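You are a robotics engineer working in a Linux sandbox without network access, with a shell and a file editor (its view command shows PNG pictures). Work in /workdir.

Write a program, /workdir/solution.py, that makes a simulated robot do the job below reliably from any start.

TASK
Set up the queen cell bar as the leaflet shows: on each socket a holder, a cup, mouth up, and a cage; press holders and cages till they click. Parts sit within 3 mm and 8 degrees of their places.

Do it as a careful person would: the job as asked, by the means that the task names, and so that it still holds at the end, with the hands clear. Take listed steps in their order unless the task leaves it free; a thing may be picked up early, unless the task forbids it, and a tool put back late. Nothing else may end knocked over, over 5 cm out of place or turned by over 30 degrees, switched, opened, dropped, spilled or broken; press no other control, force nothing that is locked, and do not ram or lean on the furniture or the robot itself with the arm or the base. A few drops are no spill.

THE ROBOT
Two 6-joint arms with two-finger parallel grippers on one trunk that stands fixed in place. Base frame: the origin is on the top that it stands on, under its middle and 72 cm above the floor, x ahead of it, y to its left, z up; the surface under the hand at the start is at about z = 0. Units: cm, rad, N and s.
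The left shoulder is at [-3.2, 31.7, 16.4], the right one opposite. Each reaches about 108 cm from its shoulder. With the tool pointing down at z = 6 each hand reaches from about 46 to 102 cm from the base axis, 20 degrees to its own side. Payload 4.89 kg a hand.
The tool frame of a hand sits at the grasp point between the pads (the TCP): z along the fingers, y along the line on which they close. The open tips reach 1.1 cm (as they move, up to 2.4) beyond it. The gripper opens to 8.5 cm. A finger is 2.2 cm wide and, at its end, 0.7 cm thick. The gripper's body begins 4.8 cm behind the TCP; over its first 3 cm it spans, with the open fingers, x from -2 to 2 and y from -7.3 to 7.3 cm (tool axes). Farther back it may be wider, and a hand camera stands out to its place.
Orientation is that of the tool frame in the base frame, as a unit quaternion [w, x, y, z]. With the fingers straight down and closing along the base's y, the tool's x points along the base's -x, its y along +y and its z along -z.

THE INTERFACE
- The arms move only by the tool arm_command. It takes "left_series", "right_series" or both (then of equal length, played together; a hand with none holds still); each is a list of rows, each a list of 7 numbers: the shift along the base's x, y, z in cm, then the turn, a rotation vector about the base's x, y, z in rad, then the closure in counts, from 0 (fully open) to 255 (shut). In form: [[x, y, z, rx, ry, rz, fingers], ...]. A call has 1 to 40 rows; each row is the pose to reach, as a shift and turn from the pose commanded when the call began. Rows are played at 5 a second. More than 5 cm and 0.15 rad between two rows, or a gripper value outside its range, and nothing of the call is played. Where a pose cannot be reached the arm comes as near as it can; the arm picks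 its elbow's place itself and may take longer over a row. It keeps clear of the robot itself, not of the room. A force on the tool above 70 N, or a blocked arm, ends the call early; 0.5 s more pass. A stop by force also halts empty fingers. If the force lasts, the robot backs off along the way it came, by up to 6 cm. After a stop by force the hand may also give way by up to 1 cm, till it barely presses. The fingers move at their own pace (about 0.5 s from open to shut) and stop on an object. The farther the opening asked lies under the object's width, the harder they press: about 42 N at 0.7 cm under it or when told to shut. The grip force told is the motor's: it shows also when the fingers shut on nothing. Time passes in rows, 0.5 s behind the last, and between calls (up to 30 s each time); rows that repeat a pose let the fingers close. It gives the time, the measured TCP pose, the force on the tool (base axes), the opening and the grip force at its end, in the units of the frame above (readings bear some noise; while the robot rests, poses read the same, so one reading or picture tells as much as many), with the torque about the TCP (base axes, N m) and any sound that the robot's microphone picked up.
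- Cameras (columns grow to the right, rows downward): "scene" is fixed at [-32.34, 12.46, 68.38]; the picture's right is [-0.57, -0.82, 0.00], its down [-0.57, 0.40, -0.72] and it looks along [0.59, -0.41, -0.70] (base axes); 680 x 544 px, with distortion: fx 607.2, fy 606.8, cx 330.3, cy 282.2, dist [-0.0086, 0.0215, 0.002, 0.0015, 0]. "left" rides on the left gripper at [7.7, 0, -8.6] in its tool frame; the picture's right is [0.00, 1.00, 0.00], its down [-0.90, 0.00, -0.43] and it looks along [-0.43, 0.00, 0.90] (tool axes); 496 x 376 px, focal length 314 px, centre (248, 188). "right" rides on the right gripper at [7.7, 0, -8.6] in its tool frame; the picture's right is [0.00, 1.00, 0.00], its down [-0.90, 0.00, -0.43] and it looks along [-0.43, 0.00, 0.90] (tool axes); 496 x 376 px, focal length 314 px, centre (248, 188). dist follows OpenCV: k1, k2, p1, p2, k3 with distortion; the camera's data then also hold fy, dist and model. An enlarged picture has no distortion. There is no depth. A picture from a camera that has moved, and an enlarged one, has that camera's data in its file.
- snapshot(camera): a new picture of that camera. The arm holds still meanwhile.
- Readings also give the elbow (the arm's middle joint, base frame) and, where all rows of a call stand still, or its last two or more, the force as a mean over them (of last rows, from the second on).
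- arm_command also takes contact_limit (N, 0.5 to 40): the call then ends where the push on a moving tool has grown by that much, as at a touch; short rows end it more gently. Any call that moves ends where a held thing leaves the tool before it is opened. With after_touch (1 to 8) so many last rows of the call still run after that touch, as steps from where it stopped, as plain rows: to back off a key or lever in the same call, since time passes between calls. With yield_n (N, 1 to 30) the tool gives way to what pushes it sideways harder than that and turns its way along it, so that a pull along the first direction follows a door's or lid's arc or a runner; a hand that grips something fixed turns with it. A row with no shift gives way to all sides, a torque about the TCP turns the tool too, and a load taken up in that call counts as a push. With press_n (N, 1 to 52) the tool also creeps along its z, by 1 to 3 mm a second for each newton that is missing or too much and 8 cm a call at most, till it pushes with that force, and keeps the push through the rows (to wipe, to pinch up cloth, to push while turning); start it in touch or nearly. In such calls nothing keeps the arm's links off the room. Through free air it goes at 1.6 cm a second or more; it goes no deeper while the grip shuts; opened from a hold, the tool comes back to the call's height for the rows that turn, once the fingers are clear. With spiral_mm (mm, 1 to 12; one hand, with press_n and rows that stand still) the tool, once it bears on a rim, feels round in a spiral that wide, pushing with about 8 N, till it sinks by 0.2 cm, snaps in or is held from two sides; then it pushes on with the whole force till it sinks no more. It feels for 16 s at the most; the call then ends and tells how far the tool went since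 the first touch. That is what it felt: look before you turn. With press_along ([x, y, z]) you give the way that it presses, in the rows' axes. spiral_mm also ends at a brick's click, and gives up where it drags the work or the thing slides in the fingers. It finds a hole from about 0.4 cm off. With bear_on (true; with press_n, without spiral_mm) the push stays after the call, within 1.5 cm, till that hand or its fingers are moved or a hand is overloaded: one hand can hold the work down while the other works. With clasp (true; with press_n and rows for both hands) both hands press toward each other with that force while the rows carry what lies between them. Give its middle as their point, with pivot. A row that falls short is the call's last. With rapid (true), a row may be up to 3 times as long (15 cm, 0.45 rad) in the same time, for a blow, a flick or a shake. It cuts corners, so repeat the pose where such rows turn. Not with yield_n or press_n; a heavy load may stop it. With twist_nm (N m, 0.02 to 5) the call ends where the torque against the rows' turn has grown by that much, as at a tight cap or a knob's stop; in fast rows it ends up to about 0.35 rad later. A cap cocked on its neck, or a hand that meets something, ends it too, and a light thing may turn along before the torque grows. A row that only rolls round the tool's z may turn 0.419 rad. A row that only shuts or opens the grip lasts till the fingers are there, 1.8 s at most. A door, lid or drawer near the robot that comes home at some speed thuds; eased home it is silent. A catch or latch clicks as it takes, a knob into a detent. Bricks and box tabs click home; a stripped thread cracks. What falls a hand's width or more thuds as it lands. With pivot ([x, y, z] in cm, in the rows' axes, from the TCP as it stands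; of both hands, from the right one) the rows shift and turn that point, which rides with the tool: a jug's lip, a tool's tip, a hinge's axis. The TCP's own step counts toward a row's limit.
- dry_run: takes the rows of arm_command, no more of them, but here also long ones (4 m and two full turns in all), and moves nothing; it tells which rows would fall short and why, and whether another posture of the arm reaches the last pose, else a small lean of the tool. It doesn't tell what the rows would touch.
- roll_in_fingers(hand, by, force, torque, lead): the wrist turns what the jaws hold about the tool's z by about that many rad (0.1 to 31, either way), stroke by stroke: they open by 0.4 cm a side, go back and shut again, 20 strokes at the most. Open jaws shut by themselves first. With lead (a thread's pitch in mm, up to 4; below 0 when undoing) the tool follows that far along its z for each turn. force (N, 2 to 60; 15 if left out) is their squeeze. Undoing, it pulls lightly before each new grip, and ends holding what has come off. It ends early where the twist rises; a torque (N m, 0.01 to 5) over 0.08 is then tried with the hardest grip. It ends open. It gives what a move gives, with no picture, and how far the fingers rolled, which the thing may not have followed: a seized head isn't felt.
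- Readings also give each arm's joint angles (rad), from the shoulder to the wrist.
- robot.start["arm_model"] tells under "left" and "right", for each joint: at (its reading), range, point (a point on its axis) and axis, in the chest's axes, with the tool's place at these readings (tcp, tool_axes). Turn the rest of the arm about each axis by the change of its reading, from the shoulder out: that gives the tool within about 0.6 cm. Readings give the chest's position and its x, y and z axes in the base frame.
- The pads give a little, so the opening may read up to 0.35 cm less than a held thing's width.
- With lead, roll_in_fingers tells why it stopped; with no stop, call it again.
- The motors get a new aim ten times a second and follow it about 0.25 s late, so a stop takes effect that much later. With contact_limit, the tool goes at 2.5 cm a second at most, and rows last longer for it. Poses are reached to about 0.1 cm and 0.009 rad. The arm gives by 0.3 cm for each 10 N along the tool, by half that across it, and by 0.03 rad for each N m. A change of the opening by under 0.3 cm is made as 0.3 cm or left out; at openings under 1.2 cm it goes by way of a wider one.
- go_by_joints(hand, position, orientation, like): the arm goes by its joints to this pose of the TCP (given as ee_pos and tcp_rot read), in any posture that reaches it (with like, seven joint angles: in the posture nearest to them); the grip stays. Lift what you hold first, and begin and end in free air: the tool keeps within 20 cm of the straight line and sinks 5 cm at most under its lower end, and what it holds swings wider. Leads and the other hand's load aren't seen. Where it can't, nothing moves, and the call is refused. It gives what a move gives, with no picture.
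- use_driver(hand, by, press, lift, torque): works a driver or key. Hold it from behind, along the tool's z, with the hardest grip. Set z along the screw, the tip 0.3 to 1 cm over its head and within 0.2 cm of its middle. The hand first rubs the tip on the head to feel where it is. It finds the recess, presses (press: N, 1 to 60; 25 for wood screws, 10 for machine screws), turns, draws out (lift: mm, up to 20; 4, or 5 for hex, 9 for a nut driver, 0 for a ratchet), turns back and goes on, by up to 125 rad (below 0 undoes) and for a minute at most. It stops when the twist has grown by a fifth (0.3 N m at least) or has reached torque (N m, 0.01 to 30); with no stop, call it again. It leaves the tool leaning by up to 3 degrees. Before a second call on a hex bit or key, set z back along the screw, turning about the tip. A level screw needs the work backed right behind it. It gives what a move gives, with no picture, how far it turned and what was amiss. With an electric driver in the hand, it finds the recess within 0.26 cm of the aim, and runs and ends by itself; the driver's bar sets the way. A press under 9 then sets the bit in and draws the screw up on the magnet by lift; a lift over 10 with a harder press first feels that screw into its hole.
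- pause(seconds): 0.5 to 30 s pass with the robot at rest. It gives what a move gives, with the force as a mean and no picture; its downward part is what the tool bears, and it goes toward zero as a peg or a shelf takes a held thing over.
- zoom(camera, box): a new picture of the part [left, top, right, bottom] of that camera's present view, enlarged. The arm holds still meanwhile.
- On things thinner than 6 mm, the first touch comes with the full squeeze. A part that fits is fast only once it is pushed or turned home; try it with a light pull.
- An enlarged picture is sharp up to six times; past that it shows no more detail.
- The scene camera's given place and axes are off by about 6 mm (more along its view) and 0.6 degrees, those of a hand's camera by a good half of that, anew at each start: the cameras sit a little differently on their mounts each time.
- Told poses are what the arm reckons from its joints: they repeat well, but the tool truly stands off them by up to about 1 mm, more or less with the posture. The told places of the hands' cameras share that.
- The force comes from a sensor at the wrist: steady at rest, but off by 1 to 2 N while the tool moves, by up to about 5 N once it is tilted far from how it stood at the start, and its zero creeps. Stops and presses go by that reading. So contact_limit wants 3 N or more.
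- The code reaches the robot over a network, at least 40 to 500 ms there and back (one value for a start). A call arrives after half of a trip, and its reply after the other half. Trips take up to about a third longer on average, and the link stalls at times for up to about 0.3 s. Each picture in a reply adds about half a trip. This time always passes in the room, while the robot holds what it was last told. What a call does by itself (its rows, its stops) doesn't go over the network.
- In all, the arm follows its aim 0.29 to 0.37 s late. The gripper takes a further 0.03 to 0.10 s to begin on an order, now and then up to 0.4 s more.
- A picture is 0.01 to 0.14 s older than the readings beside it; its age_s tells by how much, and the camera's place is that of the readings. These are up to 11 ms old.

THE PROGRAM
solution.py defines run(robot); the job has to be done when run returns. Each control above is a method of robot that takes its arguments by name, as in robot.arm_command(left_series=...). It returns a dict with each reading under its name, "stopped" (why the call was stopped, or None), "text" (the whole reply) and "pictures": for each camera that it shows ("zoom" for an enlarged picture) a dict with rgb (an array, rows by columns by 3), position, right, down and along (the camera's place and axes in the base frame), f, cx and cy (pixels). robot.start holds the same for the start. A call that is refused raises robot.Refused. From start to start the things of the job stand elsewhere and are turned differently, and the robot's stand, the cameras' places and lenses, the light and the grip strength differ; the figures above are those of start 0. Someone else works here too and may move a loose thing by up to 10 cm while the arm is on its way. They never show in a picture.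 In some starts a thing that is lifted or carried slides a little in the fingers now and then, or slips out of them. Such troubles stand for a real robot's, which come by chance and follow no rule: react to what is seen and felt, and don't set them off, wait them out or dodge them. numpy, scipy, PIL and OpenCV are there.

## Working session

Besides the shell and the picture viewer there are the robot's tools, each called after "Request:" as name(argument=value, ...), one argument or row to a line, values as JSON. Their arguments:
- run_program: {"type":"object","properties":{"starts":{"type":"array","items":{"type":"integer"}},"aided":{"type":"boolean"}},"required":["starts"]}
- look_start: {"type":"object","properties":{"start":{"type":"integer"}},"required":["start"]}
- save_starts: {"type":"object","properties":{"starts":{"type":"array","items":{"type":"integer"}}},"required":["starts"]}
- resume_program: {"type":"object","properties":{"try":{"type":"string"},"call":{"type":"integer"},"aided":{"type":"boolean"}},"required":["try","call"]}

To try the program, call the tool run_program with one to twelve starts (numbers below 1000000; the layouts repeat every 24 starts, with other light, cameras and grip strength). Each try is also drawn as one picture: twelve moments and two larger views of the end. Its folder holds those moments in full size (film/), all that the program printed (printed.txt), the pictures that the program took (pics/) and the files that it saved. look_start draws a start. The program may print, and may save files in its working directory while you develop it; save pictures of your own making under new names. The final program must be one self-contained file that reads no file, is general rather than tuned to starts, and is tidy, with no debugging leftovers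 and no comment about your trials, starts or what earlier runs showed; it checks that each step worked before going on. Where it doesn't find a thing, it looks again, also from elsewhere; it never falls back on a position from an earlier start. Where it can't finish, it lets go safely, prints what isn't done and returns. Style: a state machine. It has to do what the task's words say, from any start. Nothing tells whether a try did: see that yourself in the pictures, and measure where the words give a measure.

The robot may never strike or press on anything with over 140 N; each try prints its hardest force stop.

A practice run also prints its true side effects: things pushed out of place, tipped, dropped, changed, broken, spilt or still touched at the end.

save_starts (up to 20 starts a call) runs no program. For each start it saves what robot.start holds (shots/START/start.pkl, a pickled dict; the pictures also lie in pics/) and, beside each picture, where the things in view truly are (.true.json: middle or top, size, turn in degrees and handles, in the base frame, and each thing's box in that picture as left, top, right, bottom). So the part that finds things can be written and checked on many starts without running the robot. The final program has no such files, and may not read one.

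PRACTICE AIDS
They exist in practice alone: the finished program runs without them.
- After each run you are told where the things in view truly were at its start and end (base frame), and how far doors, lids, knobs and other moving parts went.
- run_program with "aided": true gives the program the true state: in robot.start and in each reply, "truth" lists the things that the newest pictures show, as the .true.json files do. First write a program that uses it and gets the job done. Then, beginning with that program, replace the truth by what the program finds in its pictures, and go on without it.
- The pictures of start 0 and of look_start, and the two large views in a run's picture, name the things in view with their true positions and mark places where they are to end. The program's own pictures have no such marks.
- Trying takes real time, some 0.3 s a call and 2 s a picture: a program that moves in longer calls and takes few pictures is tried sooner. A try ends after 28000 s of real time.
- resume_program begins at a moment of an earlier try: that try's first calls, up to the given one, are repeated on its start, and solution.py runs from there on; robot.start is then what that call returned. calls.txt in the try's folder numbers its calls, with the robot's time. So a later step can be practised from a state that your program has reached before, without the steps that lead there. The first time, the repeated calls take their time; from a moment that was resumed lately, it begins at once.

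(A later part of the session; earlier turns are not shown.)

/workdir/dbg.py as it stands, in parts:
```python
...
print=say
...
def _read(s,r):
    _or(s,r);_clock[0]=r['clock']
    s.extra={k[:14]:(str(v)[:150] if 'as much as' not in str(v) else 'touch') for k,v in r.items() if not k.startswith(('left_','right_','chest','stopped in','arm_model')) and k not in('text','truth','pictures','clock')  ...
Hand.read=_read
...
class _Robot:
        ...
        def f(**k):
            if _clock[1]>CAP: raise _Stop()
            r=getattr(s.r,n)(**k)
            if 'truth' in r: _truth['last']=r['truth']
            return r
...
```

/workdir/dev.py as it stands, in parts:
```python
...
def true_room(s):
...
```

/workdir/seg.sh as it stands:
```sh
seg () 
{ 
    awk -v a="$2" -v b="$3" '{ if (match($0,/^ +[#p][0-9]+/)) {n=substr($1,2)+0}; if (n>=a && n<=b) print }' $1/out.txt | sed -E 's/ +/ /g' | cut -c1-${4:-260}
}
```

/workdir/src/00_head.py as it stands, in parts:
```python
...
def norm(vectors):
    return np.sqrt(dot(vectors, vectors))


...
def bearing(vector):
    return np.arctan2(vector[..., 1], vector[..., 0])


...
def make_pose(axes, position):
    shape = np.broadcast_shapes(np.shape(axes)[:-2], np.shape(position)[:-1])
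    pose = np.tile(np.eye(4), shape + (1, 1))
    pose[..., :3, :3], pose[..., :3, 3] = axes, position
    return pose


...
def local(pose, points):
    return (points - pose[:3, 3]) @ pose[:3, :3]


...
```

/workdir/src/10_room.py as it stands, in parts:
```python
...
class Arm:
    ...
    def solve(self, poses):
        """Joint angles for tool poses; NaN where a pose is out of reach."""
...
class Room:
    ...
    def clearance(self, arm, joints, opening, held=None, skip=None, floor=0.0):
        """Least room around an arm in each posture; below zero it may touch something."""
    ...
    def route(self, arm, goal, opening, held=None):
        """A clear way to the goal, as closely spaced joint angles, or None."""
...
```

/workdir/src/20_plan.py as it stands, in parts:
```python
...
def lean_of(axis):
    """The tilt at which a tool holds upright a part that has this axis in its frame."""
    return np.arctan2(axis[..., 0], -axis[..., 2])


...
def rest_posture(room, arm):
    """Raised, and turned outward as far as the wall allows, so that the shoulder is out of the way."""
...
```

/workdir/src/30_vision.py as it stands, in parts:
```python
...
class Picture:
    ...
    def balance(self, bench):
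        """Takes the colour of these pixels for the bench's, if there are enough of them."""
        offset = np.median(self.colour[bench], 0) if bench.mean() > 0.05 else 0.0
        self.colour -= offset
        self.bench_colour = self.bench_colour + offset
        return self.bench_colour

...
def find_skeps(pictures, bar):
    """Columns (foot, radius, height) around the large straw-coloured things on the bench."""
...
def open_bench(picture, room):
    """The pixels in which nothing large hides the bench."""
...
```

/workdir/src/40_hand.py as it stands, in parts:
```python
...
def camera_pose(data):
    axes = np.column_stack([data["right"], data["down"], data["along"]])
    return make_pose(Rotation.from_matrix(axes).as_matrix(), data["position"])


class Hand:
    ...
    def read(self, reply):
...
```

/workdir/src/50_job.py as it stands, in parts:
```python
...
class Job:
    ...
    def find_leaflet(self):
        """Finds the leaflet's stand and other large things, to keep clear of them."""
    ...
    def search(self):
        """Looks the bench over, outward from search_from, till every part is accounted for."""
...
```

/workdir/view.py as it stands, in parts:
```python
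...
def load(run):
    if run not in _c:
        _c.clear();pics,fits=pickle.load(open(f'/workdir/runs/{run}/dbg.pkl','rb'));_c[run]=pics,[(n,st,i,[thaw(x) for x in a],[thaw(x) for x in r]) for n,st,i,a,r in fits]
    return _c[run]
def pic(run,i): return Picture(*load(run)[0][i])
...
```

```bash
cd /workdir && cat > ex/w2.py <<'E'
exec(open('/workdir/view.py').read().split("if __name__")[0])
for s in (20,6,1,5,7,0,3,4,8,9,14,23):
    run=f'013_start{s}';pics,fits=load(run)
    ids=[i for i in sorted(pics) if pics[i][0]['f']<400][:3]
    P=[pic(run,i) for i in ids]
    room=true_room(s)
    bar=[f for f in fits if f[0]=='bar'][0][4][0]
    tl=room.leaflet;room.leaflet=None;room.bulky=[]
    for a in room.arms: a.joints=rest_posture(room,a)
    for p in P: p.balance(open_bench(p,room))
    L=find_leaflet(P,bar);B=find_skeps(P,bar)
    print(s,ids,None if L is None else (L[:2,3],np.degrees(bearing(L[:3,0])).round()),None if tl is None else (tl[:2,3],np.degrees(bearing(tl[:3,0])).round()),B)
    room.leaflet=L;room.bulky=B
    if s in(20,6):
        arm=room.arms[0]
        i=max(k for k in pics if k<=(73 if s==20 else 92));p=pic(run,i)
        st=pickle.load(open(f'shots/{s}/start.pkl','rb'))
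        tool=camera_pose(pics[i][0])@np.linalg.inv(np.linalg.inv(make_pose(Rotation.from_quat(np.roll(st['left_tcp_rot'],-1)).as_matrix(),st['left_ee_pos']))@camera_pose(st['pictures']['left']))
        arm.joints=arm.solve(tool);print(arm.joints,tool[:3,3]);q=rest_posture(room,arm)
        t=time.time();w=room.route(arm,q,8.5);print(None if w is None else len(w),time.time()-t)
        print(room.clearance(arm,np.linspace(arm.joints,q,30),8.5,floor=3.))
E
python3 ex/w2.py
```

```text
20 [4, 8, 12] (array([55.49, -1.73]), np.float64(-93.0)) (array([55.36, -1.79]), np.float64(-93.0)) [(array([ 64.82, -54.5 ]), 10.61406388282776, 18.730700969696045)]
[ 0.21 -0.22  1.69  1.49  1.92 -1.62] [44.14 28.49 39.36]
172 0.06612944602966309
[3.28 3.28 3.28 3.28 3.28 3.28 3.28 3.28 3.28 3.28 3.28 3.28 3.28 3.28 3.28 3.28 3.28 3.28 3.28 3.28 3.28 3.28 3.28 3.28 3.28 3.28 3.28 3.28 3.28 3.28]
6 [4, 8, 12] (array([55.58,  7.58]), np.float64(-94.0)) (array([55.57,  7.67]), np.float64(-94.0)) [(array([ 65.03, -44.33]), 10.68867039680481, 18.862359523773193)]
[ 0.65 -0.11  2.26  2.15  1.57  0.65] [28.35  8.05 13.02]
204 0.07471632957458496
[3.28 3.28 3.28 3.28 3.28 3.28 3.28 3.28 3.28 3.28 3.28 3.28 3.28 3.28 3.28 3.28 3.28 3.28 3.28 3.28 3.28 3.28 3.28 3.28 3.28 3.28 3.28 3.28 3.28 3.28]
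1 [4, 8, 11] (array([ 54.72, -16.8 ]), np.float64(-93.0)) (array([ 54.56, -16.99]), np.float64(-93.0)) [(array([ 63.38, -51.64]), 8.85651936531067, 15.629151821136475), (array([ 58.14, -58.4 ]), 5.87754487991333, 10.372138023376465)]
5 [4, 8, 12] (array([52.75, 11.51]), np.float64(-80.0)) (array([52.63, 11.36]), np.float64(-79.0)) [(array([ 61.29, -40.34]), 8.671024465560913, 15.301807880401611)]
7 [4, 8, 12] (array([51.37, -2.33]), np.float64(-100.0)) (array([51.2 , -2.22]), np.float64(-100.0)) [(array([ 64.77, -49.91]), 11.166437911987304, 19.70547866821289)]
0 [4, 8, 11] (array([45.39, -8.13]), np.float64(-45.0)) (array([45.48, -8.02]), np.float64(-45.0)) [(array([ 86.3 , -28.55]), 11.858270740509033, 20.92636013031006)]
3 [4, 8, 11] (array([34.77, -4.79]), np.float64(-37.0)) (array([34.79, -4.71]), np.float64(-37.0)) [(array([ 87.4 , -28.86]), 12.031812191009521, 21.232609748840332)]
4 [4, 8, 11] (array([45.97, -8.08]), np.float64(-42.0)) (array([45.94, -8.07]), np.float64(-42.0)) [(array([ 87.36, -28.65]), 12.031834077835082, 21.232648372650146)]
8 [4, 8, 11] (array([42.44, -2.88]), np.float64(-55.0)) (array([42.4 , -2.74]), np.float64(-55.0)) [(array([ 85.44, -31.81]), 11.296611833572387, 19.935197353363037)]
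9 [4, 8, 11] (array([ 50.03, -12.25]), np.float64(-32.0)) (array([ 50.04, -12.19]), np.float64(-33.0)) [(array([ 82.63, -31.37]), 10.377832889556885, 18.313822746276855)]
14 [4, 8, 11] (array([47.5 , -5.54]), np.float64(-43.0)) (array([47.52, -5.46]), np.float64(-43.0)) [(array([ 85.5 , -30.94]), 11.755003833770752, 20.74412441253662)]
23 [4, 8, 11] (array([34.27, -1.91]), np.float64(-47.0)) (array([34.14, -1.88]), np.float64(-47.0)) [(array([ 80.48, -25.6 ]), 12.557378911972046, 22.160080432891846)]
```

```bash
cd /workdir && cat > ex/w3.py <<'E'
exec(open('/workdir/view.py').read().split("if __name__")[0])
for s in (20,6):
    run=f'013_start{s}';pics,fits=load(run)
    st=pickle.load(open(f'shots/{s}/start.pkl','rb'))
    tm=np.linalg.inv(make_pose(Rotation.from_quat(np.roll(st['left_tcp_rot'],-1)).as_matrix(),st['left_ee_pos']))@camera_pose(st['pictures']['left'])
    tool=lambda i:camera_pose(pics[i][0])@np.linalg.inv(tm)
    P=[pic(run,i) for i in (4,8,12)]
    room=true_room(s);room.bar=[f for f in fits if f[0]=='bar'][0][4][0]
    room.leaflet=None;room.bulky=[]
    for a in room.arms: a.joints=rest_posture(room,a)
    arm=room.arms[0];arm.joints=arm.solve(tool(12))
    for p in P: print(p.bench_colour,p.balance(open_bench(p,room)))
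    print(find_skeps(P,room.bar),arm.limits.T,rest_posture(room,arm))
E
python3 ex/w3.py; python3 view.py 3 400 013_start6 4 8 12 013_start20 4 8 12; sed -n 8,14p runs/013_start6/calls.txt | cut -c1-600
```

```text
[0. 0. 0.] [0. 0. 0.]
[0. 0. 0.] [0.19 0.28 4.64]
[0. 0. 0.] [0.19 0.26 4.8 ]
[(array([29.66, 38.  ]), 14.55129222869873, 25.67875099182129), (array([ 64.82, -54.5 ]), 10.61406388282776, 18.730700969696045)] [[-2.89 -1.58  0.35 -1.07  0.35 -2.97]
 [ 2.89  1.87  2.78  4.68  2.79  2.97]] [-2.6  -0.2   0.95  0.75  1.57  0.  ]
[0. 0. 0.] [0. 0. 0.]
[0. 0. 0.] [0.19 0.27 4.91]
[0. 0. 0.] [0.19 0.27 4.86]
[(array([33.39, 51.71]), 14.201847171783447, 25.06208324432373), (array([ 65.03, -44.33]), 10.68867039680481, 18.862359523773193)] [[-2.89 -1.58  0.35 -1.07  0.35 -2.97]
 [ 2.89  1.87  2.78  4.68  2.79  2.97]] [-2.6  -0.2   0.95  0.75  1.57  0.  ]
8 11.8 s snapshot
9 20.5 s arm_command
10 22.3 s arm_command
11 25.2 s arm_command
12 25.6 s snapshot
13 29.9 s arm_command
14 30.2 s snapshot
```

View /workdir/v/a.png

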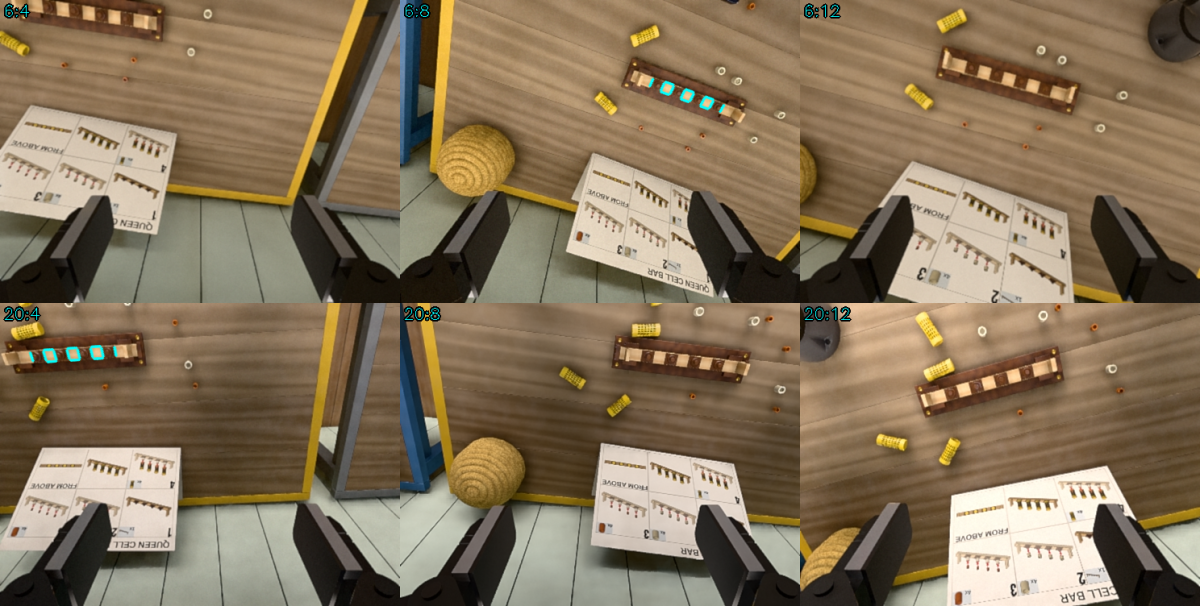

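```bash
cd /workdir && . ./seg.sh; seg runs/013_start7 160 196 200; grep -n "TRUE seated" runs/013_start7/out.txt | sed -E 's/ +/ /g' | head -30
```

```text
 #160 l n8 at[28.62 -9.02 10.6 ] err[ 0. -0.09 -0.02] F[-0.1 0.4 0.8] w0.76/0 {'stops so far': '1, the hardest at 70 N'}
 #161 l n13 at[28.61 -8.97 8.71] err[-0.01 -0.04 0.59] F[-0.1 0. 1.8] w0.76/0 {'stopped': 'touch', 'stops so far': '1, the hardest at 70 N'}
 #162 l n1 at[28.64 -9. 8.68] err[ 0.03 -0.03 0.47] F[-1.3 1.7 12.6] w0.76/0 {'stops so far': '1, the hardest at 70 N'}
 #163 l n1 at[28.65 -8.99 8.52] err[ 0.02 -0. 0.34] F[-2.2 1.2 20.7] w0.76/0 {'stops so far': '1, the hardest at 70 N'}
 #164 l n1 at[28.62 -9. 8.13] err[-0.01 -0.02 0.11] F[-1. 3.5 22.8] w0.76/0 {'heard': 'snap', 'stops so far': '1, the hardest at 70 N'}
 #165 l n1 at[28.63 -8.98 8.15] err[ 0.01 0.02 -0.65] F[-0.7 -0.8 8.5] w0.76/0 {'stops so far': '1, the hardest at 70 N'}
 #166 l n1 at[28.62 -8.96 8.17] err[-0.01 0.02 -0.21] F[ 0.1 -1.6 3.6] w0.76/1 {'stops so far': '1, the hardest at 70 N'}
 #167 l n4 at[28.6 -8.89 13.02] err[-0.02 0.04 -0.1 ] F[-0.2 0. 0.5] w3.36/0 {'stops so far': '1, the hardest at 70 N'}
VERIFY t=285 #167 [1, 1, 1, 0] loose 8 
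 p168 fit_part holder [28.63 -8.96 4.64] [-0.01 -0. 1. ] found 0.80 d[ 0.01 -0.02 -0.06] 0.4deg
 TRUE seated3 holder d[-0.12 -0.07 0. ] tilt 0 yaw 29.0
CHOOSE t=285 #168 [1, 1, 1, 1] loose 8 
REVIEW t=285 #168 [1, 1, 1, 1] loose 8 
 #169 l n7 at[35.95 0.09 20.52] err[-0.11 -0.03 0.02] F[ 0.3 -0.6 1.8] w8.51/0 {'stops so far': '1, the hardest at 70 N'}
 p170 fit_part holder [28.6 9.1 4.63] [-0.01 0. 1. ] found 0.82 d[ 0.02 0.03 -0.07] 0.4deg
 TRUE seated0 holder d[-0.08 -0.06 0. ] tilt 0 yaw -89.0
 p171 fit_part holder [28.6 3.08 4.67] [-0. 0. 1.] found 0.81 d[ 0.01 0.01 -0.03] 0.1deg
 TRUE seated1 holder d[-0.09 -0.07 0.1 ] tilt 0 yaw 94.0
 p172 fit_part holder [28.61 -2.94 4.61] [-0.01 -0. 1. ] found 0.85 d[ 0.01 -0.01 -0.09] 0.4deg
 TRUE seated2 holder d[-0.11 -0.07 0. ] tilt 0 yaw -179.0
 p173 fit_part holder [28.63 -8.96 4.63] [ 0. -0. 1.] found 0.88 d[ 0.01 -0.02 -0.07] 0.3deg
 TRUE seated3 holder d[-0.12 -0.07 0. ] tilt 0 yaw 29.0
SEARCH t=288 #173 [1, 1, 1, 1] loose 8 
CHOOSE t=288 #173 [1, 1, 1, 1] loose 8 
APPROACH t=288 #173 [1, 1, 1, 1] loose 8 left cup[38.04 7.53 0.8 ] [0. 0. 1.] tilt 0 cost 0.2 sock 0 fails 0
 #174 l n6 at[37.97 7.56 8.18] err[-0.07 0.03 0.01] F[-0.6 -0.1 0.6] w2.75/0 {'stops so far': '1, the hardest at 70 N'}
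 p176 fit_resting cup [38.19 7.48 0.8 ] [0. 0. 1.] found 0.83 d[ 0.15 -0.05 0. ] 0.0deg
 p176 with_ends_told [0. 0. 1.] True
PICK t=298 #176 [1, 1, 1, 1] loose 8 
 #177 l n11 at[38.18 7.43 3.08] err[-0.01 -0.05 -0.09] F[-0.7 0. 1.1] w2.75/0 {'stops so far': '1, the hardest at 70 N'}
 #178 l n1 at[38.17 7.44 3.09] err[-0.01 0.01 0.01] F[-0.2 0. 0.8] w1.16/19 low[38.18 7.45 0.01] {'stops so far': '1, the hardest at 70 N'}
 TRUE ref cup d[-0.07 0.05 -0.01] tilt 0 yaw 178.0
 #180 l n4 at[38.18 7.43 8.2 ] err[-0.01 -0.05 0.03] F[-0.2 0. 0.1] w1.16/19 low[38.17 7.43 5.12] {'stops so far': '1, the hardest at 70 N'}
ALIGN t=306 #180 [1, 1, 1, 1] loose 7 
 #181 l n6 at[28.57 9.11 9.76] err[-0.01 0.05 -0.02] F[-0.1 -0.1 0.7] w1.16/19 low[28.59 9.09 6.68] {'stops so far': '1, the hardest at 70 N'}
 p182 bar True [28.64 0.06] -89.93
 TRUE held cup d[-0.13 -0.04 0.01] tilt 1 yaw -167.0
 p183 fit_part cup [28.63 9.15 7.57] [-0.01 0. 1. ] found 0.66 d[-0. 0. 0.08] 0.0deg
 p183 fit_part cup [28.43 9.15 7.32] [0.03 0. 1. ] found 0.87 d[-0.21 0. -0.24] 2.2deg
INSERT t=309 #183 [1, 1, 1, 1] loose 7 
 #184 l n1 at[28.69 9.01 9.34] err[-0.06 -0.05 -0.01] F[-0.5 -0.5 0.8] w1.16/19 low[28.55 9.01 6.09] {'stops so far': '1, the hardest at 70 N'}
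 #185 l n6 at[28.69 9.02 8.69] err[-0.06 -0.04 0.44] F[-0.5 0.4 1. ] w1.16/20 low[28.58 9.03 5.44] {'stopped': 'touch', 'stops so far': '1, the hardest at 70 N'}
 #186 l n1 at[28.81 9.07 9.94] err[ 0.06 0.01 -0.01] F[-0.2 0.2 0. ] w1.16/19 low[28.7 9.08 6.69] {'stops so far': '1, the hardest at 70 N'}
ALIGN t=314 #186 [1, 1, 1, 1] loose 7 
 #187 l n3 at[28.74 9.03 9.99] err[-0.01 -0.03 0.04] F[-0.3 -0.1 0.2] w1.16/20 low[28.63 9.04 6.74] {'stops so far': '1, the hardest at 70 N'}
 p188 bar True [28.65 0.04] -89.96
 TRUE held cup d[0.05 0.03 0.17] tilt 2 yaw -167.0
 p189 fit_part cup [28.65 9.07 7.53] [-0. -0. 1.] found 0.87 d[ 0. -0. -0.] 0.0deg
 p189 fit_part cup [28.63 9.07 7.51] [-0. -0. 1.] found 0.87 d[-0.02 0. -0.03] 0.2deg
INSERT t=315 #189 [1, 1, 1, 1] loose 7 
 #190 l n1 at[28.74 9.05 9.35] err[-0.02 0.01 -0. ] F[-0.1 0. 0.5] w1.16/20 low[28.61 9.03 6.1 ] {'stops so far': '1, the hardest at 70 N'}
 #191 l n6 at[28.7 9.05 8.68] err[-0.06 0.01 0.43] F[-0.4 0.1 1.4] w1.16/19 low[28.57 9.03 5.43] {'stopped': 'touch', 'stops so far': '1, the hardest at 70 N'}
 #192 l n1 at[28.83 9.01 9.99] err[ 0.07 -0.03 0.04] F[0.2 0.2 0.1] w1.16/20 low[28.72 9.04 6.74] {'stops so far': '1, the hardest at 70 N'}
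PUT_DOWN t=320 #192 [1, 1, 1, 1] loose 7 
 #193 l n6 at[40.72 12.07 8.27] err[-0.04 0.02 -0.01] F[-0.6 0.4 0.7] w1.16/19 low[40.6 12.07 5.02] {'stops so far': '1, the hardest at 70 N'}
LET_GO t=323 #193 [1, 1, 1, 1] loose 7 
 #194 l n15 at[40.72 12.08 3.25] err[ 0. 0.01 -0.03] F[-0.5 -0.1 0.7] w1.16/19 low[40.6 12.08 -0. ] {'stops so far': '1, the hardest at 70 N'}
 #195 l n1 at[40.71 12.08 3.25] err[-0.01 0. 0. ] F[-0.3 -0.3 0.7] w2.68/0 low[40.59 12.08 -0. ] {'stops so far': '1, the hardest at 70 N'}
 #196 l n4 at[40.7 12.08 8.26] err[-0.01 0. 0.01] F[-0.6 -0.2 0. ] w2.68/0 {'stops so far': '1, the hardest at 70 N'}
CHOOSE t=330 #196 [1, 1, 1, 1] loose 8 
APPROACH t=330 #196 [1, 1, 1, 1] loose 8 left cup[34.92 29.35 0.8 ] [0. 0. 1.] tilt 0 cost 0.2 sock 0 fails 0
79: TRUE seated0 holder d[-0.01 0.06 0.5 ] tilt 0 yaw -89.0
89: TRUE seated0 holder d[-0.01 0.06 0. ] tilt 0 yaw -89.0
127: TRUE seated1 holder d[-0. 0.01 0.8 ] tilt 1 yaw 94.0
137: TRUE seated1 holder d[-0. 0.01 0.1 ] tilt 1 yaw 94.0
167: TRUE seated2 holder d[-0.1 -0.05 0.6 ] tilt 0 yaw -179.0
179: TRUE seated2 holder d[-0.1 -0.05 0. ] tilt 0 yaw -179.0
210: TRUE seated3 holder d[-0.12 -0.07 0.5 ] tilt 0 yaw 30.0
222: TRUE seated3 holder d[-0.12 -0.07 0. ] tilt 0 yaw 29.0
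227: TRUE seated0 holder d[-0.08 -0.06 0. ] tilt 0 yaw -89.0
229: TRUE seated1 holder d[-0.09 -0.07 0.1 ] tilt 0 yaw 94.0
231: TRUE seated2 holder d[-0.11 -0.07 0. ] tilt 0 yaw -179.0
233: TRUE seated3 holder d[-0.12 -0.07 0. ] tilt 0 yaw 29.0
331: TRUE seated0 cup d[-0.09 -0.06 0. ] tilt 1 yaw 61.0
356: TRUE seated1 cup d[-0.07 -0.06 0.1 ] tilt 2 yaw 113.0
668: TRUE seated2 cup d[-0.14 -0.04 0. ] tilt 0 yaw 30.0
829: TRUE seated0 cage d[ 0.07 -0.1 0. ] tilt 0 yaw -180.0
863: TRUE seated1 cage d[ 0.07 -0.11 0. ] tilt 0 yaw 180.0
894: TRUE seated2 cage d[ 0.09 -0.06 0. ] tilt 0 yaw -158.0
```

```bash
cd /workdir && sed -i "s/'stopped in','arm_model')/'stopped in','arm_model','stops so')/" dbg.py && cat > ex/i1.py <<'E'
import re,sys,glob
for pat in sys.argv[2:]:
  for f in sorted(glob.glob(f'/workdir/runs/{pat}*/out.txt'),key=lambda f:int(re.findall(r'start(\d+)',f)[0])):
    L=open(f).read().split('\n');kind='';o=[]
    for i,l in enumerate(L):
        if l.startswith('APPROACH t'): kind=re.search(r'(left|right) (\w+)\[',l)[2];tilt=re.search(r'tilt (\S+)',l)[1]
        if l.startswith('INSERT t') and kind==sys.argv[1]:
            m=re.search(r'#(\d+) .*low\[(.*?)\]',L[i+2])
            if m: o.append(f"#{m[1]}/{tilt}:{m[2].split()[2]}{'t' if 'touch' in L[i+2] else ''}")
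    print(f.split('/')[3],' '.join(o))
E
python3 ex/i1.py cup 011 013; . ./seg.sh; seg runs/013_start7 249 270 200 | sed "s/.'stops so far.*//"; python3 view.py 3 400 013_start7 182 183 189 258 259 265
```

```text
011_start2 #287/0:5. #302/0:5.08 #320/0:5.05 #336/0:4.96
011_start13 #196/0:4.99 #214/0:4.99 #230/0:5.01 #248/-12:5.01
011_start14 #176/0:5.01 #192/0:5.01 #207/0:5.01
011_start15 #180/0:5.04 #199/0:5.01t #222/0:5.07 #237/0:5.02
011_start16 
011_start17 #181/0:4.99 #198/0:5. #214/0:5.06 #231/-25:5.05
011_start18 #177/0:4.97 #197/0:5.01
011_start19 #187/0:5.01 #204/0:5.01t #220/0:5.08
013_start0 #187/0:5.03 #210/0:5.44t #216/0:5. #234/-9:5.07 #254/0:5.02
013_start1 #282/0:5.03t #298/0:4.95 #317/0:5.08t #337/45:5.78t #343/45:5.74t #411/62:4.98
013_start3 #174/0:5.04 #189/0:5.03 #204/12:5. #221/0:4.98
013_start4 #188/0:5. #203/0:4.98 #219/-18:5.04 #235/-18:5.
013_start5 #170/0:5.03t #188/0:5.06t #207/0:4.98 #222/-9:5.06t
013_start6 #326/0:5.01 #341/-9:4.95
013_start7 #185/0:5.44t #191/0:5.43t #208/0:5.45t #214/0:5.43t #231/0:5.11t #246/-18:5.24t #261/0:5.5t #267/0:5.42t #284/0:5.48t #290/0:5.46t #307/0:5.52t #313/0:5.46t #330/0:5.45t #336/0:5.49t #360/51:5.41t #366/51:5.45t #499/0:5.12t
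013_start8 #209/0:5.05 #241/-27:5.23t #256/-18:5.25t #278/57:5.23
013_start9 #201/0:5. #216/0:5.04 #231/12:5.04t #246/-18:5.12
013_start14 #206/0:5.05 #223/0:5.02 #238/0:4.97 #257/-18:5.07
013_start20 #331/-9:5.04
013_start23 #196/0:4.98 #212/0:4.99 #228/-9:4.99 #243/12:5.04
 p249 fit_part cup [28.67 3.07 5.86] [0.03 0. 1. ] found 0.82 d[0. 0.01 0.06] 1.9deg
 TRUE seated1 cup d[-0.07 -0.06 0.1 ] tilt 2 yaw 113.0
CHOOSE t=423 #249 [2, 2, 1, 1] loose 6 
APPROACH t=423 #249 [2, 2, 1, 1] loose 6 left cup[40.6 12.07 0.8 ] [ 0. -0. 1.] tilt 0 cost 0.2 sock 2 fails 1.3
 #250 l n6 at[40.6 11.96 8.16] err[-0. -0.11 -0.01] F[-0.6 -0.4 0.5] w2.68/0 
 p252 fit_resting cup [40.84 12.15 0.8 ] [0. 0. 1.] found 0.81 d[0.23 0.08 0. ] 0.0deg
 p252 with_ends_told [0. 0. 1.] True
PICK t=429 #252 [2, 2, 1, 1] loose 6 
 #253 l n11 at[40.86 12.12 3.11] err[ 0.02 -0.03 -0.06] F[-0.5 -0.7 0.8] w2.68/0 
 #254 l n1 at[40.86 12.12 3.14] err[0. 0. 0.03] F[-0.5 -0.9 0.8] w1.16/18 low[40.84 12.1 0.03] 
 TRUE ref cup d[-0.04 -0.01 -0.03] tilt 0 yaw -167.0
 #256 l n4 at[40.72 12.19 8.18] err[-0.12 0.04 0.01] F[-0.5 -0.4 0.8] w1.16/18 low[40.67 12.2 5.07] 
ALIGN t=437 #256 [2, 2, 1, 1] loose 5 
 #257 l n7 at[28.73 -2.95 9.77] err[ 0.04 -0.01 -0.04] F[-0.5 -0.3 0.4] w1.16/18 low[28.71 -2.96 6.66] 
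 p258 bar True [28.64 0.03] -89.93
 TRUE held cup d[-0.05 0.04 -0.09] tilt 0 yaw -167.0
 p259 fit_part cup [28.75 -2.94 7.53] [-0. 0. 1.] found 0.65 d[-0. -0. 0.03] 0.0deg
 p259 fit_part cup [28.59 -2.94 7.33] [0.03 0. 1. ] found 0.88 d[-0.17 0. -0.2 ] 2.0deg
INSERT t=440 #259 [2, 2, 1, 1] loose 5 
 #260 l n1 at[28.74 -3.01 9.37] err[-0. -0.04 -0.01] F[-0.3 -0.2 0.8] w1.16/17 low[28.62 -3.03 6.09] 
 #261 l n6 at[28.74 -3.01 8.78] err[-0. -0.04 0.5 ] F[-0.8 0.2 0.9] w1.16/18 low[28.63 -3.03 5.5 ] {'stopped': 'touch',
 #262 l n1 at[28.67 -2.9 10. ] err[-0.07 0.07 0.02] F[-0.3 -0.4 0.3] w1.16/18 low[28.58 -2.88 6.72] 
ALIGN t=445 #262 [2, 2, 1, 1] loose 5 
 #263 l n3 at[28.8 -3.01 9.98] err[ 0.06 -0.04 0. ] F[-0.8 -0.5 0.4] w1.16/18 low[28.71 -2.99 6.7 ] 
 p264 bar True [28.64 0.05] -89.99
 TRUE held cup d[ 0.05 -0.05 0.17] tilt 2 yaw -167.0
 p265 fit_part cup [28.75 -2.95 7.53] [-0.01 -0.01 1. ] found 0.88 d[-0. 0. 0.] 0.0deg
 p265 fit_part cup [28.73 -2.95 7.5 ] [-0.01 -0.01 1. ] found 0.88 d[-0.02 0. -0.03] 0.0deg
INSERT t=446 #265 [2, 2, 1, 1] loose 5 
 #266 l n1 at[28.71 -3.02 9.36] err[-0.03 -0.06 -0.02] F[-0.5 -0.4 0.6] w1.16/18 low[28.6 -3.04 6.08] 
 #267 l n6 at[28.67 -2.98 8.7 ] err[-0.07 -0.02 0.42] F[-0.5 -0.5 1.5] w1.16/18 low[28.56 -3. 5.42] {'stopped': 'touch',
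 #268 l n1 at[28.79 -2.93 9.95] err[ 0.05 0.03 -0.03] F[-0.7 -0.3 0.4] w1.16/18 low[28.67 -2.92 6.67] 
PUT_DOWN t=452 #268 [2, 2, 1, 1] loose 5 
 #269 l n7 at[40.75 6.06 8.3 ] err[ 0.01 0.01 -0.01] F[-0.9 -0.7 1.1] w1.16/18 low[40.65 6.06 5.02] 
LET_GO t=454 #269 [2, 2, 1, 1] loose 5 
 #270 l n15 at[40.76 5.99 3.34] err[ 0.01 -0.07 0.03] F[-0.4 -0.2 0.5] w1.16/18 low[40.66 5.99 0.06] 
```

View /workdir/v/a.png

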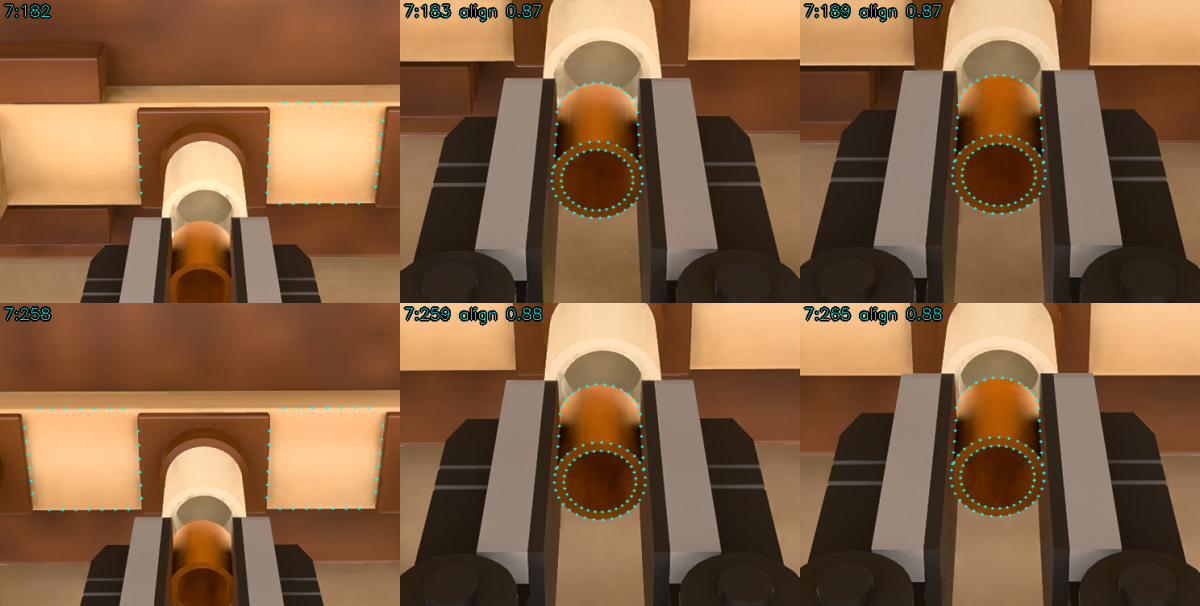

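```bash
cd /workdir && cat > seg.sh <<'E'
seg () 
{ 
    awk -v a="$2" -v b="$3" '{ if (match($0,/^ +[#p][0-9]+/)) {n=substr($1,2)+0}; if (n>=a && n<=b) print }' runs/$1/out.txt | sed -E "s/ +/ /g; s/.?'stops so far[^}]*}//; s/ err\[[^]]*\]//; s/\[ /[/g; s/ \]/]/g" | grep -v '^CHOOSE' | cut -c1-${4:-200}
}
E
. ./seg.sh; seg 013_start7 31 44; echo; seg 013_start8 40 52; echo; seg 013_start9 35 38;  seg 013_start9 139 143; echo; seg 013_start14 28 49; echo; seg 013_start0 190 199;  seg 013_start0 237 244; echo; seg 013_start1 251 259
```

```text
 p31 find_part holder [3.6 14.93 1.] [0. 0. 1.] found 0.96
APPROACH t=46 #31 [0, 0, 0, 0] loose 12 left holder[42.04 20.13 1.] [0. 0. 1.] tilt 0 cost 0.9 sock 0 fails 0
 #32 l n14 at[42.03 20.15 7.98] F[-0.2 -0.3 1.] w3.29/0 
 p34 find_part holder [52.29 11.47 1.] [0. 0. 1.] found 0.18
 p35 fit_resting holder [42.17 20.03 1.] [0. 0. 1.] found 0.58 d[0.13 -0.1 0.] 0.0deg
SEARCH t=58 #35 [0, 0, 0, 0] loose 11 
 #36 l n12 at[41.27 26.07 38.51] F[-1.8 0.3 -0.7] w8.51/0 
 p38 find_part holder [42.31 19.99 1.] [0. 0. 1.] found 0.86
 p39 find_part holder [18.97 29.47 0.9] [-0.77 0.64 0.] found 0.72
 p40 find_part holder [59.28 40.14 0.9] [0.36 0.93 0.] found 0.56
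APPROACH t=64 #40 [0, 0, 0, 0] loose 12 left holder[18.24 15.01 1.] [0. 0. 1.] tilt 0 cost 1.1 sock 0 fails 0
 #41 l n12 at[18.19 14.97 8.02] F[-0.1 -0.5 0.6] w3.36/0 
 p43 find_part cup [17.8 7.26 0.8] [0. 0. 1.] found 0.00
 p44 fit_resting holder [18.44 14.91 1.] [0. 0. 1.] found 0.62 d[0.2 -0.1 0.] 0.0deg
SEARCH t=80 #44 [0, 0, 0, 0] loose 11 

 p40 find_part cage [60.42 -28.97 1.35] [-0.79 0.61 0.] found 0.94
 p40 with_ends_told [-0.79 0.61 0.] False
APPROACH t=60 #40 [0, 0, 0, 0] loose 12 left holder[34.55 -14.59 1.] [0. 0. 1.] tilt 0 cost 0.8 sock 0 fails 0
 #41 l n10 at[34.45 -14.58 7.96] F[0.2 -0.4 0.3] w3.36/0 
 p43 find_part holder [50.72 -14.08 0.9] [-0.53 0.85 0.] found 0.29
 p44 fit_resting holder [34.63 -14.47 1.] [0. 0. 1.] found 0.58 d[0.08 0.13 0.] 0.0deg
SEARCH t=72 #44 [0, 0, 0, 0] loose 11 
 #45 l n9 at[35.42 -9.2 38.3] F[0.5 0. -0.7] w8.48/0 
 p47 find_part holder [34.57 -14.45 1.] [0. 0. 1.] found 1.00
APPROACH t=78 #47 [0, 0, 0, 0] loose 12 left holder[1.34 -26.22 1.] [0. 0. 1.] tilt 0 cost 0.8 sock 0 fails 0
 #48 l n14 at[1.35 -26.27 7.95] F[0.1 0. 0.4] w3.32/0 
 p50 find_part holder [15.17 -28.27 0.9] [-0.81 0.58 0.] found 0.18
 p51 find_part holder [4.24 -28.33 1.] [0. 0. 1.] found 0.17
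 p52 find_part holder [5.86 -25.9 0.9] [0.65 0.76 0.] found 0.36

 p35 find_part holder [-21.65 -16.12 1.] [0. 0. 1.] found 0.00
APPROACH t=42 #35 [0, 0, 0, 0] loose 12 left holder[38.79 -22.11 1.] [0. 0. 1.] tilt 0 cost 0.8 sock 0 fails 0
 #36 l n12 at[38.82 -22.11 8.] F[0.4 -0.2 0.5] w3.28/0 
 p38 fit_resting holder [38.8 -22.12 1.] [0. 0. 1.] found 0.64 d[0.01 -0.01 0.] 0.0deg
SEARCH t=57 #38 [0, 0, 0, 0] loose 11 
 p139 fit_part holder [29.39 -24.31 4.89] [-0. 0. 1.] found 1.00 d[-0. 0.06 0.19] 0.1deg
 TRUE seated2 holder d[0. -0.03 -0.] tilt 0 yaw -149.0
APPROACH t=230 #139 [1, 1, 1, 0] loose 9 left holder[38.8 -22.05 1.] [0. 0. 1.] tilt 0 cost 1.1 sock 3 fails 1.0
 #140 l n10 at[38.84 -22.1 7.99] F[-0.1 -0.6 -0.8] w3.31/0 
 p142 fit_resting holder [38.81 -22.08 1.] [0. 0. 1.] found 0.58 d[0. -0.03 0.] 0.0deg
SEARCH t=235 #142 [1, 1, 1, 0] loose 8 
 #143 l n10 at[34.56 -21.14 39.64] F[0.2 -0.7 -0.6] w8.52/0 

 p28 find_part holder [37.23 -4.56 0.9] [-0.99 0.17 0.] found 0.63
APPROACH t=37 #28 [0, 0, 0, 0] loose 12 left holder[21.72 -26.49 1.] [0. 0. 1.] tilt 0 cost 0.9 sock 0 fails 0
 #29 l n14 at[21.74 -26.44 8.05] F[0.2 0.3 0.1] w3.31/0 
 p31 fit_resting holder [21.58 -26.45 1.] [0. 0. 1.] found 0.89 d[-0.14 0.05 0.] 0.0deg
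 p31 with_ends_told [0. 0. 1.] True
PICK t=53 #31 [0, 0, 0, 0] loose 12 
 #32 l n11 at[21.56 -26.47 3.01] F[0.1 -0.2 0.4] w3.31/0 
 #33 l n1 at[21.57 -26.47 3.02] F[0.2 0.1 0.6] w1.8/29 low[21.59 -26.45 0.01] 
 TRUE ref holder d[0.01 0.05 -0.01] tilt 0 yaw 157.0
 #35 l n4 at[21.56 -26.44 8.13] F[-0.2 0.3 -0.8] w1.8/30 low[21.58 -26.42 5.12] 
ALIGN t=61 #35 [0, 0, 0, 0] loose 11 
 #36 l n5 at[21.19 -16.19 8.45] F[-0.4 -0.2 -0.5] w1.8/29 low[21.21 -16.17 5.44] 
 p37 bar True [27.2 -22.26] -44.91
 TRUE held holder d[0.11 -0. 0.26] tilt 0 yaw 158.0
 p38 fit_part holder [21.19 -16.2 6.66] [-0. 0. 1.] found 0.62 d[-0. 0. 0.21] 0.0deg
 p38 fit_part holder [21.23 -16.16 6.75] [0. 0.01 1.] found 0.73 d[0.04 0.04 0.09] 0.3deg
 #39 l n1 at[20.84 -15.87 8.29] F[0.4 -0.1 -0.3] w1.76/29 low[20.86 -15.85 5.49] 
 p40 bar True [27.19 -22.25] -44.91
 TRUE held holder d[0.06 0.06 0.33] tilt 0 yaw 158.0
 p41 fit_part holder [20.84 -15.85 6.71] [-0. 0. 1.] found 0.60 d[-0. 0. 0.24] 0.0deg
 p41 fit_part holder [20.88 -15.81 6.8] [0. 0.01 1.] found 0.71 d[0.04 0.04 0.09] 0.3deg
PUT_DOWN t=65 #41 [0, 0, 0, 0] loose 11 
 #42 l n8 at[5.9 -18.08 7.62] F[0.5 0.3 -0.3] w1.76/29 low[5.92 -18.06 5.07] 
LET_GO t=68 #42 [0, 0, 0, 0] loose 11 
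 #43 l n15 at[5.89 -18.09 2.63] F[0.1 0.5 0.1] w1.76/29 low[5.91 -18.07 0.08] 
 #44 l n1 at[5.89 -18.09 2.63] F[-0.1 0.3 0.4] w3.31/0 low[5.91 -18.07 0.08] 
 #45 l n4 at[5.88 -18.04 7.62] F[0. 0.6 -0.3] w3.31/0 
APPROACH t=76 #45 [0, 0, 0, 0] loose 12 left holder[20.95 -4.58 1.] [0. 0. 1.] tilt 0 cost 0.8 sock 1 fails 0
 #46 l n9 at[20.96 -4.58 8.02] F[0.2 0.6 0.1] w3.31/0 
 p48 find_part holder [22.14 2.44 1.] [0. 0. 1.] found 0.82
 p49 fit_resting holder [20.95 -4.58 1.] [0. 0. 1.] found 0.00 d[0. 0. 0.] 0.0deg
SEARCH t=88 #49 [0, 0, 0, 0] loose 12 
APPROACH t=88 #49 [0, 0, 0, 0] loose 12 left holder[22.14 2.44 1.] [0. 0. 1.] tilt 0 cost 0.8 sock 1 fails 0

 p190 fit_part cup [20.89 -15.94 5.99] [0.02 0. 1.] found 0.89 d[0.03 -0.02 0.19] 1.4deg
 TRUE seated0 cup d[0.05 0.02 0.] tilt 1 yaw -72.0
APPROACH t=274 #190 [2, 1, 1, 1] loose 7 left cup[15.12 -23.55 0.8] [0. 0. 1.] tilt 0 cost 0.1 sock 1 fails 0
 #191 l n5 at[15.08 -23.56 8.06] F[0.3 0.3 0.5] w2.69/0 
 p193 fit_resting cup [15.12 -23.46 0.8] [0. 0. 1.] found 0.87 d[0. 0.09 0.] 0.0deg
 p193 with_ends_told [0. 0. 1.] True
PICK t=281 #193 [2, 1, 1, 1] loose 7 
 #194 l n10 at[15.19 -23.44 3.18] F[-0.1 -0.1 0.4] w2.69/0 
 #195 l n1 at[15.18 -23.44 3.17] F[-0.1 0. 0.5] w0.95/0 low[15.13 -23.49 -0.01] 
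 #196 l n1 at[15.18 -23.45 3.17] F[0.2 -0.2 0.5] w2.69/0 
 #197 l n4 at[15.1 -23.47 8.19] F[0.1 -0.2 -0.2] w2.69/0 
RECOVER t=289 #197 [2, 1, 1, 1] loose 7 
APPROACH t=289 #197 [2, 1, 1, 1] loose 7 left cup[37.17 -16.63 0.8] [0. 0. 1.] tilt 0 cost 0.2 sock 1 fails 0
 #198 l n9 at[37.23 -16.6 8.12] F[-0.2 0. 0.4] w2.69/0 
 p237 fit_part cup [29.4 -24.46 5.76] [-0.01 -0.04 1.] found 0.92 d[0.07 -0.02 -0.04] 2.2deg
 TRUE seated2 cup d[0.07 -0.06 0.] tilt 1 yaw -87.0
APPROACH t=345 #237 [2, 2, 2, 1] loose 5 left cup[15.12 -23.46 0.8] [0. 0. 1.] tilt 0 cost 0.7 sock 3 fails 1.0
 #238 l n16 at[15.12 -23.52 8.15] F[0.3 -0.1 -0.2] w2.69/0 
 p240 find_part cup [12.61 -15.76 0.8] [0. 0. 1.] found 0.96
 p241 fit_resting cup [15.12 -23.46 0.8] [0. 0. 1.] found 0.00 d[-0. 0. 0.] 0.0deg
SEARCH t=350 #241 [2, 2, 2, 1] loose 5 
APPROACH t=350 #241 [2, 2, 2, 1] loose 5 left cup[12.61 -15.76 0.8] [0. 0. 1.] tilt 0 cost 2.0 sock 3 fails 0
 #242 l n12 at[12.62 -15.78 8.17] F[0.5 0. 0.1] w2.69/0 
 p244 find_part holder [5.15 -22.93 0.9] [-0.71 0.71 0.] found 0.18

 p251 fit_part holder [28.31 -19.07 4.79] [0.01 -0. 1.] found 0.99 d[0.01 -0.05 0.09] 0.4deg
 TRUE seated3 holder d[0.2 0.02 0.] tilt 0 yaw -15.0
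SEARCH t=338 #251 [1, 1, 1, 1] loose 8 
APPROACH t=338 #251 [1, 1, 1, 1] loose 8 right cup[36.66 1.1 0.8] [0. 0. 1.] tilt 0 cost 0.2 sock 0 fails 0
 #252 r n6 at[36.62 1.13 8.22] F[0.2 -0.5 0.5] w2.67/0 
 p254 fit_resting cup [36.45 1.08 0.8] [0. 0. 1.] found 0.79 d[-0.22 -0.01 0.] 0.0deg
 p254 with_ends_told [0. 0. 1.] True
PICK t=348 #254 [1, 1, 1, 1] loose 8 
 #255 r n11 at[36.51 1.1 3.1] F[0.2 -0.1 0.9] w2.67/0 
 #256 r n1 at[36.5 1.1 3.13] F[0.3 -0.3 1.1] w1.16/17 low[36.45 1.14 0.03] 
 TRUE ref cup d[0.15 -0.03 -0.03] tilt 0 yaw -71.0
 #258 r n4 at[36.49 1.07 8.11] F[0.6 -0.1 -0.4] w0.97/0 low[36.47 1.1 5.01] {'stopped': 'stopped in row 5 (right hand): the held thing left the tool; the commanded pose is now the measured one'}
RECOVER t=355 #258 [1, 1, 1, 1] loose 7 
SEARCH t=355 #258 [1, 1, 1, 1] loose 7 
 #259 r n10 at[31.17 1.11 39.24] F[0. -0.3 0.1] w8.53/0 
```

```bash
cd /workdir && cat > ex/h1.py <<'E'
exec(open('/workdir/view.py').read().split("if __name__")[0])
R=[];H=[]
for run in sorted(sum([glob.glob(f'runs/{p}_*/dbg.pkl') for p in sys.argv[1:]],[])):
    run=run.split('/')[1];pics,fits=load(run);ref=None
    for n,st,i,a,r in fits:
        if n=='ref' and a[2]: ref=a;R.append((run,i,pics[i],(a[0].kind.name,a[0].centre,a[0].axis),a[1],a[2]))
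        if n=='held' and a[2] and ref:
            d=local(a[1],np.array(a[2]['centre']))-local(ref[1],np.array(ref[2]['centre']))
            H.append((run,i,pics[i],(a[0].kind.name,a[0].centre,a[0].axis),a[1],a[2],d))
            if norm(d)>0.17 or a[2]['tilt']>2: print(run,i,a[0].kind.name,'slip(tool)',d,'tilt',a[2]['tilt'],'lean',round(np.degrees(lean_of(a[1][2,:3]))))
pickle.dump((R,H),open('/tmp/held.pkl','wb'));print(len(R),len(H))
E
python3 ex/h1.py 011 013; . ./seg.sh; seg 013_start8 212 226
```

```text
011_start13 310 cage slip(tool) [-0.03  0.03  0.06] tilt 180 lean -57
011_start13 316 cage slip(tool) [-0.04 -0.01  0.07] tilt 180 lean -57
011_start13 322 cage slip(tool) [ 0.03 -0.05  0.04] tilt 180 lean -57
011_start13 341 cage slip(tool) [-0.01 -0.02  0.12] tilt 179 lean -57
011_start13 347 cage slip(tool) [ 0.03 -0.02  0.02] tilt 179 lean -57
011_start13 353 cage slip(tool) [ 0.01 -0.07  0.07] tilt 180 lean -57
011_start13 374 cage slip(tool) [0.02 0.06 0.03] tilt 179 lean -57
011_start13 377 cage slip(tool) [-0.04  0.03  0.01] tilt 179 lean -57
011_start13 383 cage slip(tool) [0.02 0.05 0.02] tilt 179 lean -57
011_start13 389 cage slip(tool) [-0.02  0.06  0.04] tilt 179 lean -57
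011_start13 409 cage slip(tool) [-0.03 -0.04 -0.01] tilt 179 lean -57
011_start13 415 cage slip(tool) [-0.06  0.02  0.02] tilt 179 lean -57
011_start13 421 cage slip(tool) [-0.04 -0.   -0.01] tilt 179 lean -57
011_start15 269 cage slip(tool) [-0.   -0.04 -0.13] tilt 178 lean -45
011_start15 275 cage slip(tool) [-0.02 -0.08 -0.07] tilt 178 lean -44
011_start15 281 cage slip(tool) [-0.02 -0.02 -0.13] tilt 178 lean -44
011_start15 369 cage slip(tool) [-0.13  0.04 -0.05] tilt 179 lean -45
011_start15 375 cage slip(tool) [-0.05 -0.01 -0.04] tilt 179 lean -45
011_start15 381 cage slip(tool) [-0.08  0.06 -0.04] tilt 179 lean -45
011_start15 399 cage slip(tool) [-0.11  0.02 -0.01] tilt 179 lean -45
011_start15 405 cage slip(tool) [-0.09  0.02  0.09] tilt 179 lean -45
011_start15 411 cage slip(tool) [-0.07 -0.05  0.03] tilt 180 lean -45
011_start15 429 cage slip(tool) [-0.08 -0.05 -0.09] tilt 180 lean -45
011_start15 435 cage slip(tool) [-0.04 -0.07 -0.03] tilt 180 lean -45
011_start15 441 cage slip(tool) [-0.01 -0.05 -0.06] tilt 179 lean -45
011_start2 139 holder slip(tool) [ 0.06 -0.02 -0.05] tilt 4 lean 0
011_start2 145 holder slip(tool) [-0.09  0.04 -0.73] tilt 4 lean 0
011_start2 148 holder slip(tool) [-0.12  0.03 -0.73] tilt 4 lean 0
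013_start1 229 holder slip(tool) [ 0.07  0.14 -0.14] tilt 0 lean 0
013_start1 315 cup slip(tool) [ 0.13  0.14 -0.1 ] tilt 0 lean 0
013_start1 341 cup slip(tool) [ 0.11  0.05 -0.06] tilt 4 lean -49
013_start1 409 cup slip(tool) [-0.05  0.08  0.08] tilt 3 lean -28
013_start1 451 cage slip(tool) [-0.01  0.26  0.  ] tilt 2 lean -45
013_start1 477 cage slip(tool) [-0.1   0.19  0.06] tilt 1 lean -39
013_start14 38 holder slip(tool) [ 0.03  0.09 -0.24] tilt 0 lean 0
013_start14 41 holder slip(tool) [ 0.04  0.02 -0.52] tilt 0 lean 0
013_start14 123 holder slip(tool) [ 0.   -0.08  0.04] tilt 8 lean 38
013_start7 712 cage slip(tool) [ 0.12 -0.03  0.15] tilt 0 lean -51
013_start8 276 cup slip(tool) [ 0.17 -0.05 -0.  ] tilt 1 lean -33
214 243
 p212 fit_part cup [20.8 -15.92 5.93] [0. 0.01 1.] found 0.88 d[-0.05 0.01 0.13] 0.7deg
 TRUE seated0 cup d[-0.05 0.02 0.] tilt 0 yaw -164.0
APPROACH t=349 #212 [2, 1, 1, 1] loose 7 left cup[7.34 -9.86 0.8] [0. 0. 1.] tilt 12 cost 1.5 sock 1 fails 0
 #213 l n12 at[7.54 -10.02 8.28] F[1. 0. -0.2] w2.68/0 
 p215 fit_resting cup [7.39 -9.75 0.8] [0. 0. 1.] found 0.78 d[0.05 0.11 0.] 0.0deg
 p215 with_ends_told [0. 0. 1.] True
PICK t=358 #215 [2, 1, 1, 1] loose 7 
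 #216 l n11 at[7.59 -9.8 3.24] F[0.6 0.6 -0.2] w2.68/0 
 #217 l n1 at[7.59 -9.8 3.24] F[0.8 -0.1 -0.3] w1.2/17 low[7.42 -9.71 -0.] 
 TRUE ref cup d[-0.02 0.01 0.] tilt 0 yaw -27.0
 #219 l n4 at[7.57 -9.86 8.17] F[0.8 0.5 -0.8] w1.2/17 low[7.37 -9.75 4.93] 
ALIGN t=366 #219 [2, 1, 1, 1] loose 6 
 #220 l n18 at[24.98 -20.32 9.98] F[0.5 -0.4 -0.3] w1.2/17 low[25.13 -20.19 6.74] 
 p221 bar True [27.18 -22.33] -44.91
 TRUE held cup d[0. 0.01 -0.01] tilt 0 yaw -131.0
 p222 fit_part cup [25.17 -20.29 5.06] [-0. 0. 1.] found 0.38 d[0.07 -0.08 -2.45] 0.0deg
 p222 fit_part cup [25.1 -19.81 5.23] [-0.03 -0.03 1.] found 0.54 d[-0.07 0.48 0.17] 2.3deg
 #223 l n1 at[24.97 -20.31 10.68] F[0.5 -0.6 -1.3] w1.2/17 low[25.12 -20.18 7.44] 
 p224 bar True [27.17 -22.34] -44.89
 TRUE held cup d[0.02 0.02 -0.01] tilt 0 yaw -131.0
 p225 fit_part cup [25.08 -20.23 6.81] [-0. 0. 1.] found 0.52 d[0. -0.01 -1.4] 0.0deg
 p225 fit_part cup [25.08 -20.21 6.47] [-0.01 -0. 1.] found 0.54 d[-0. 0.02 -0.34] 0.6deg
PUT_DOWN t=374 #225 [2, 1, 1, 1] loose 6 
 #226 l n9 at[31.13 -9.6 9.66] F[0.8 -1.5 -0.7] w1.2/17 low[31.34 -9.59 5.02] 
LET_GO t=378 #226 [2, 1, 1, 1] loose 6 
```

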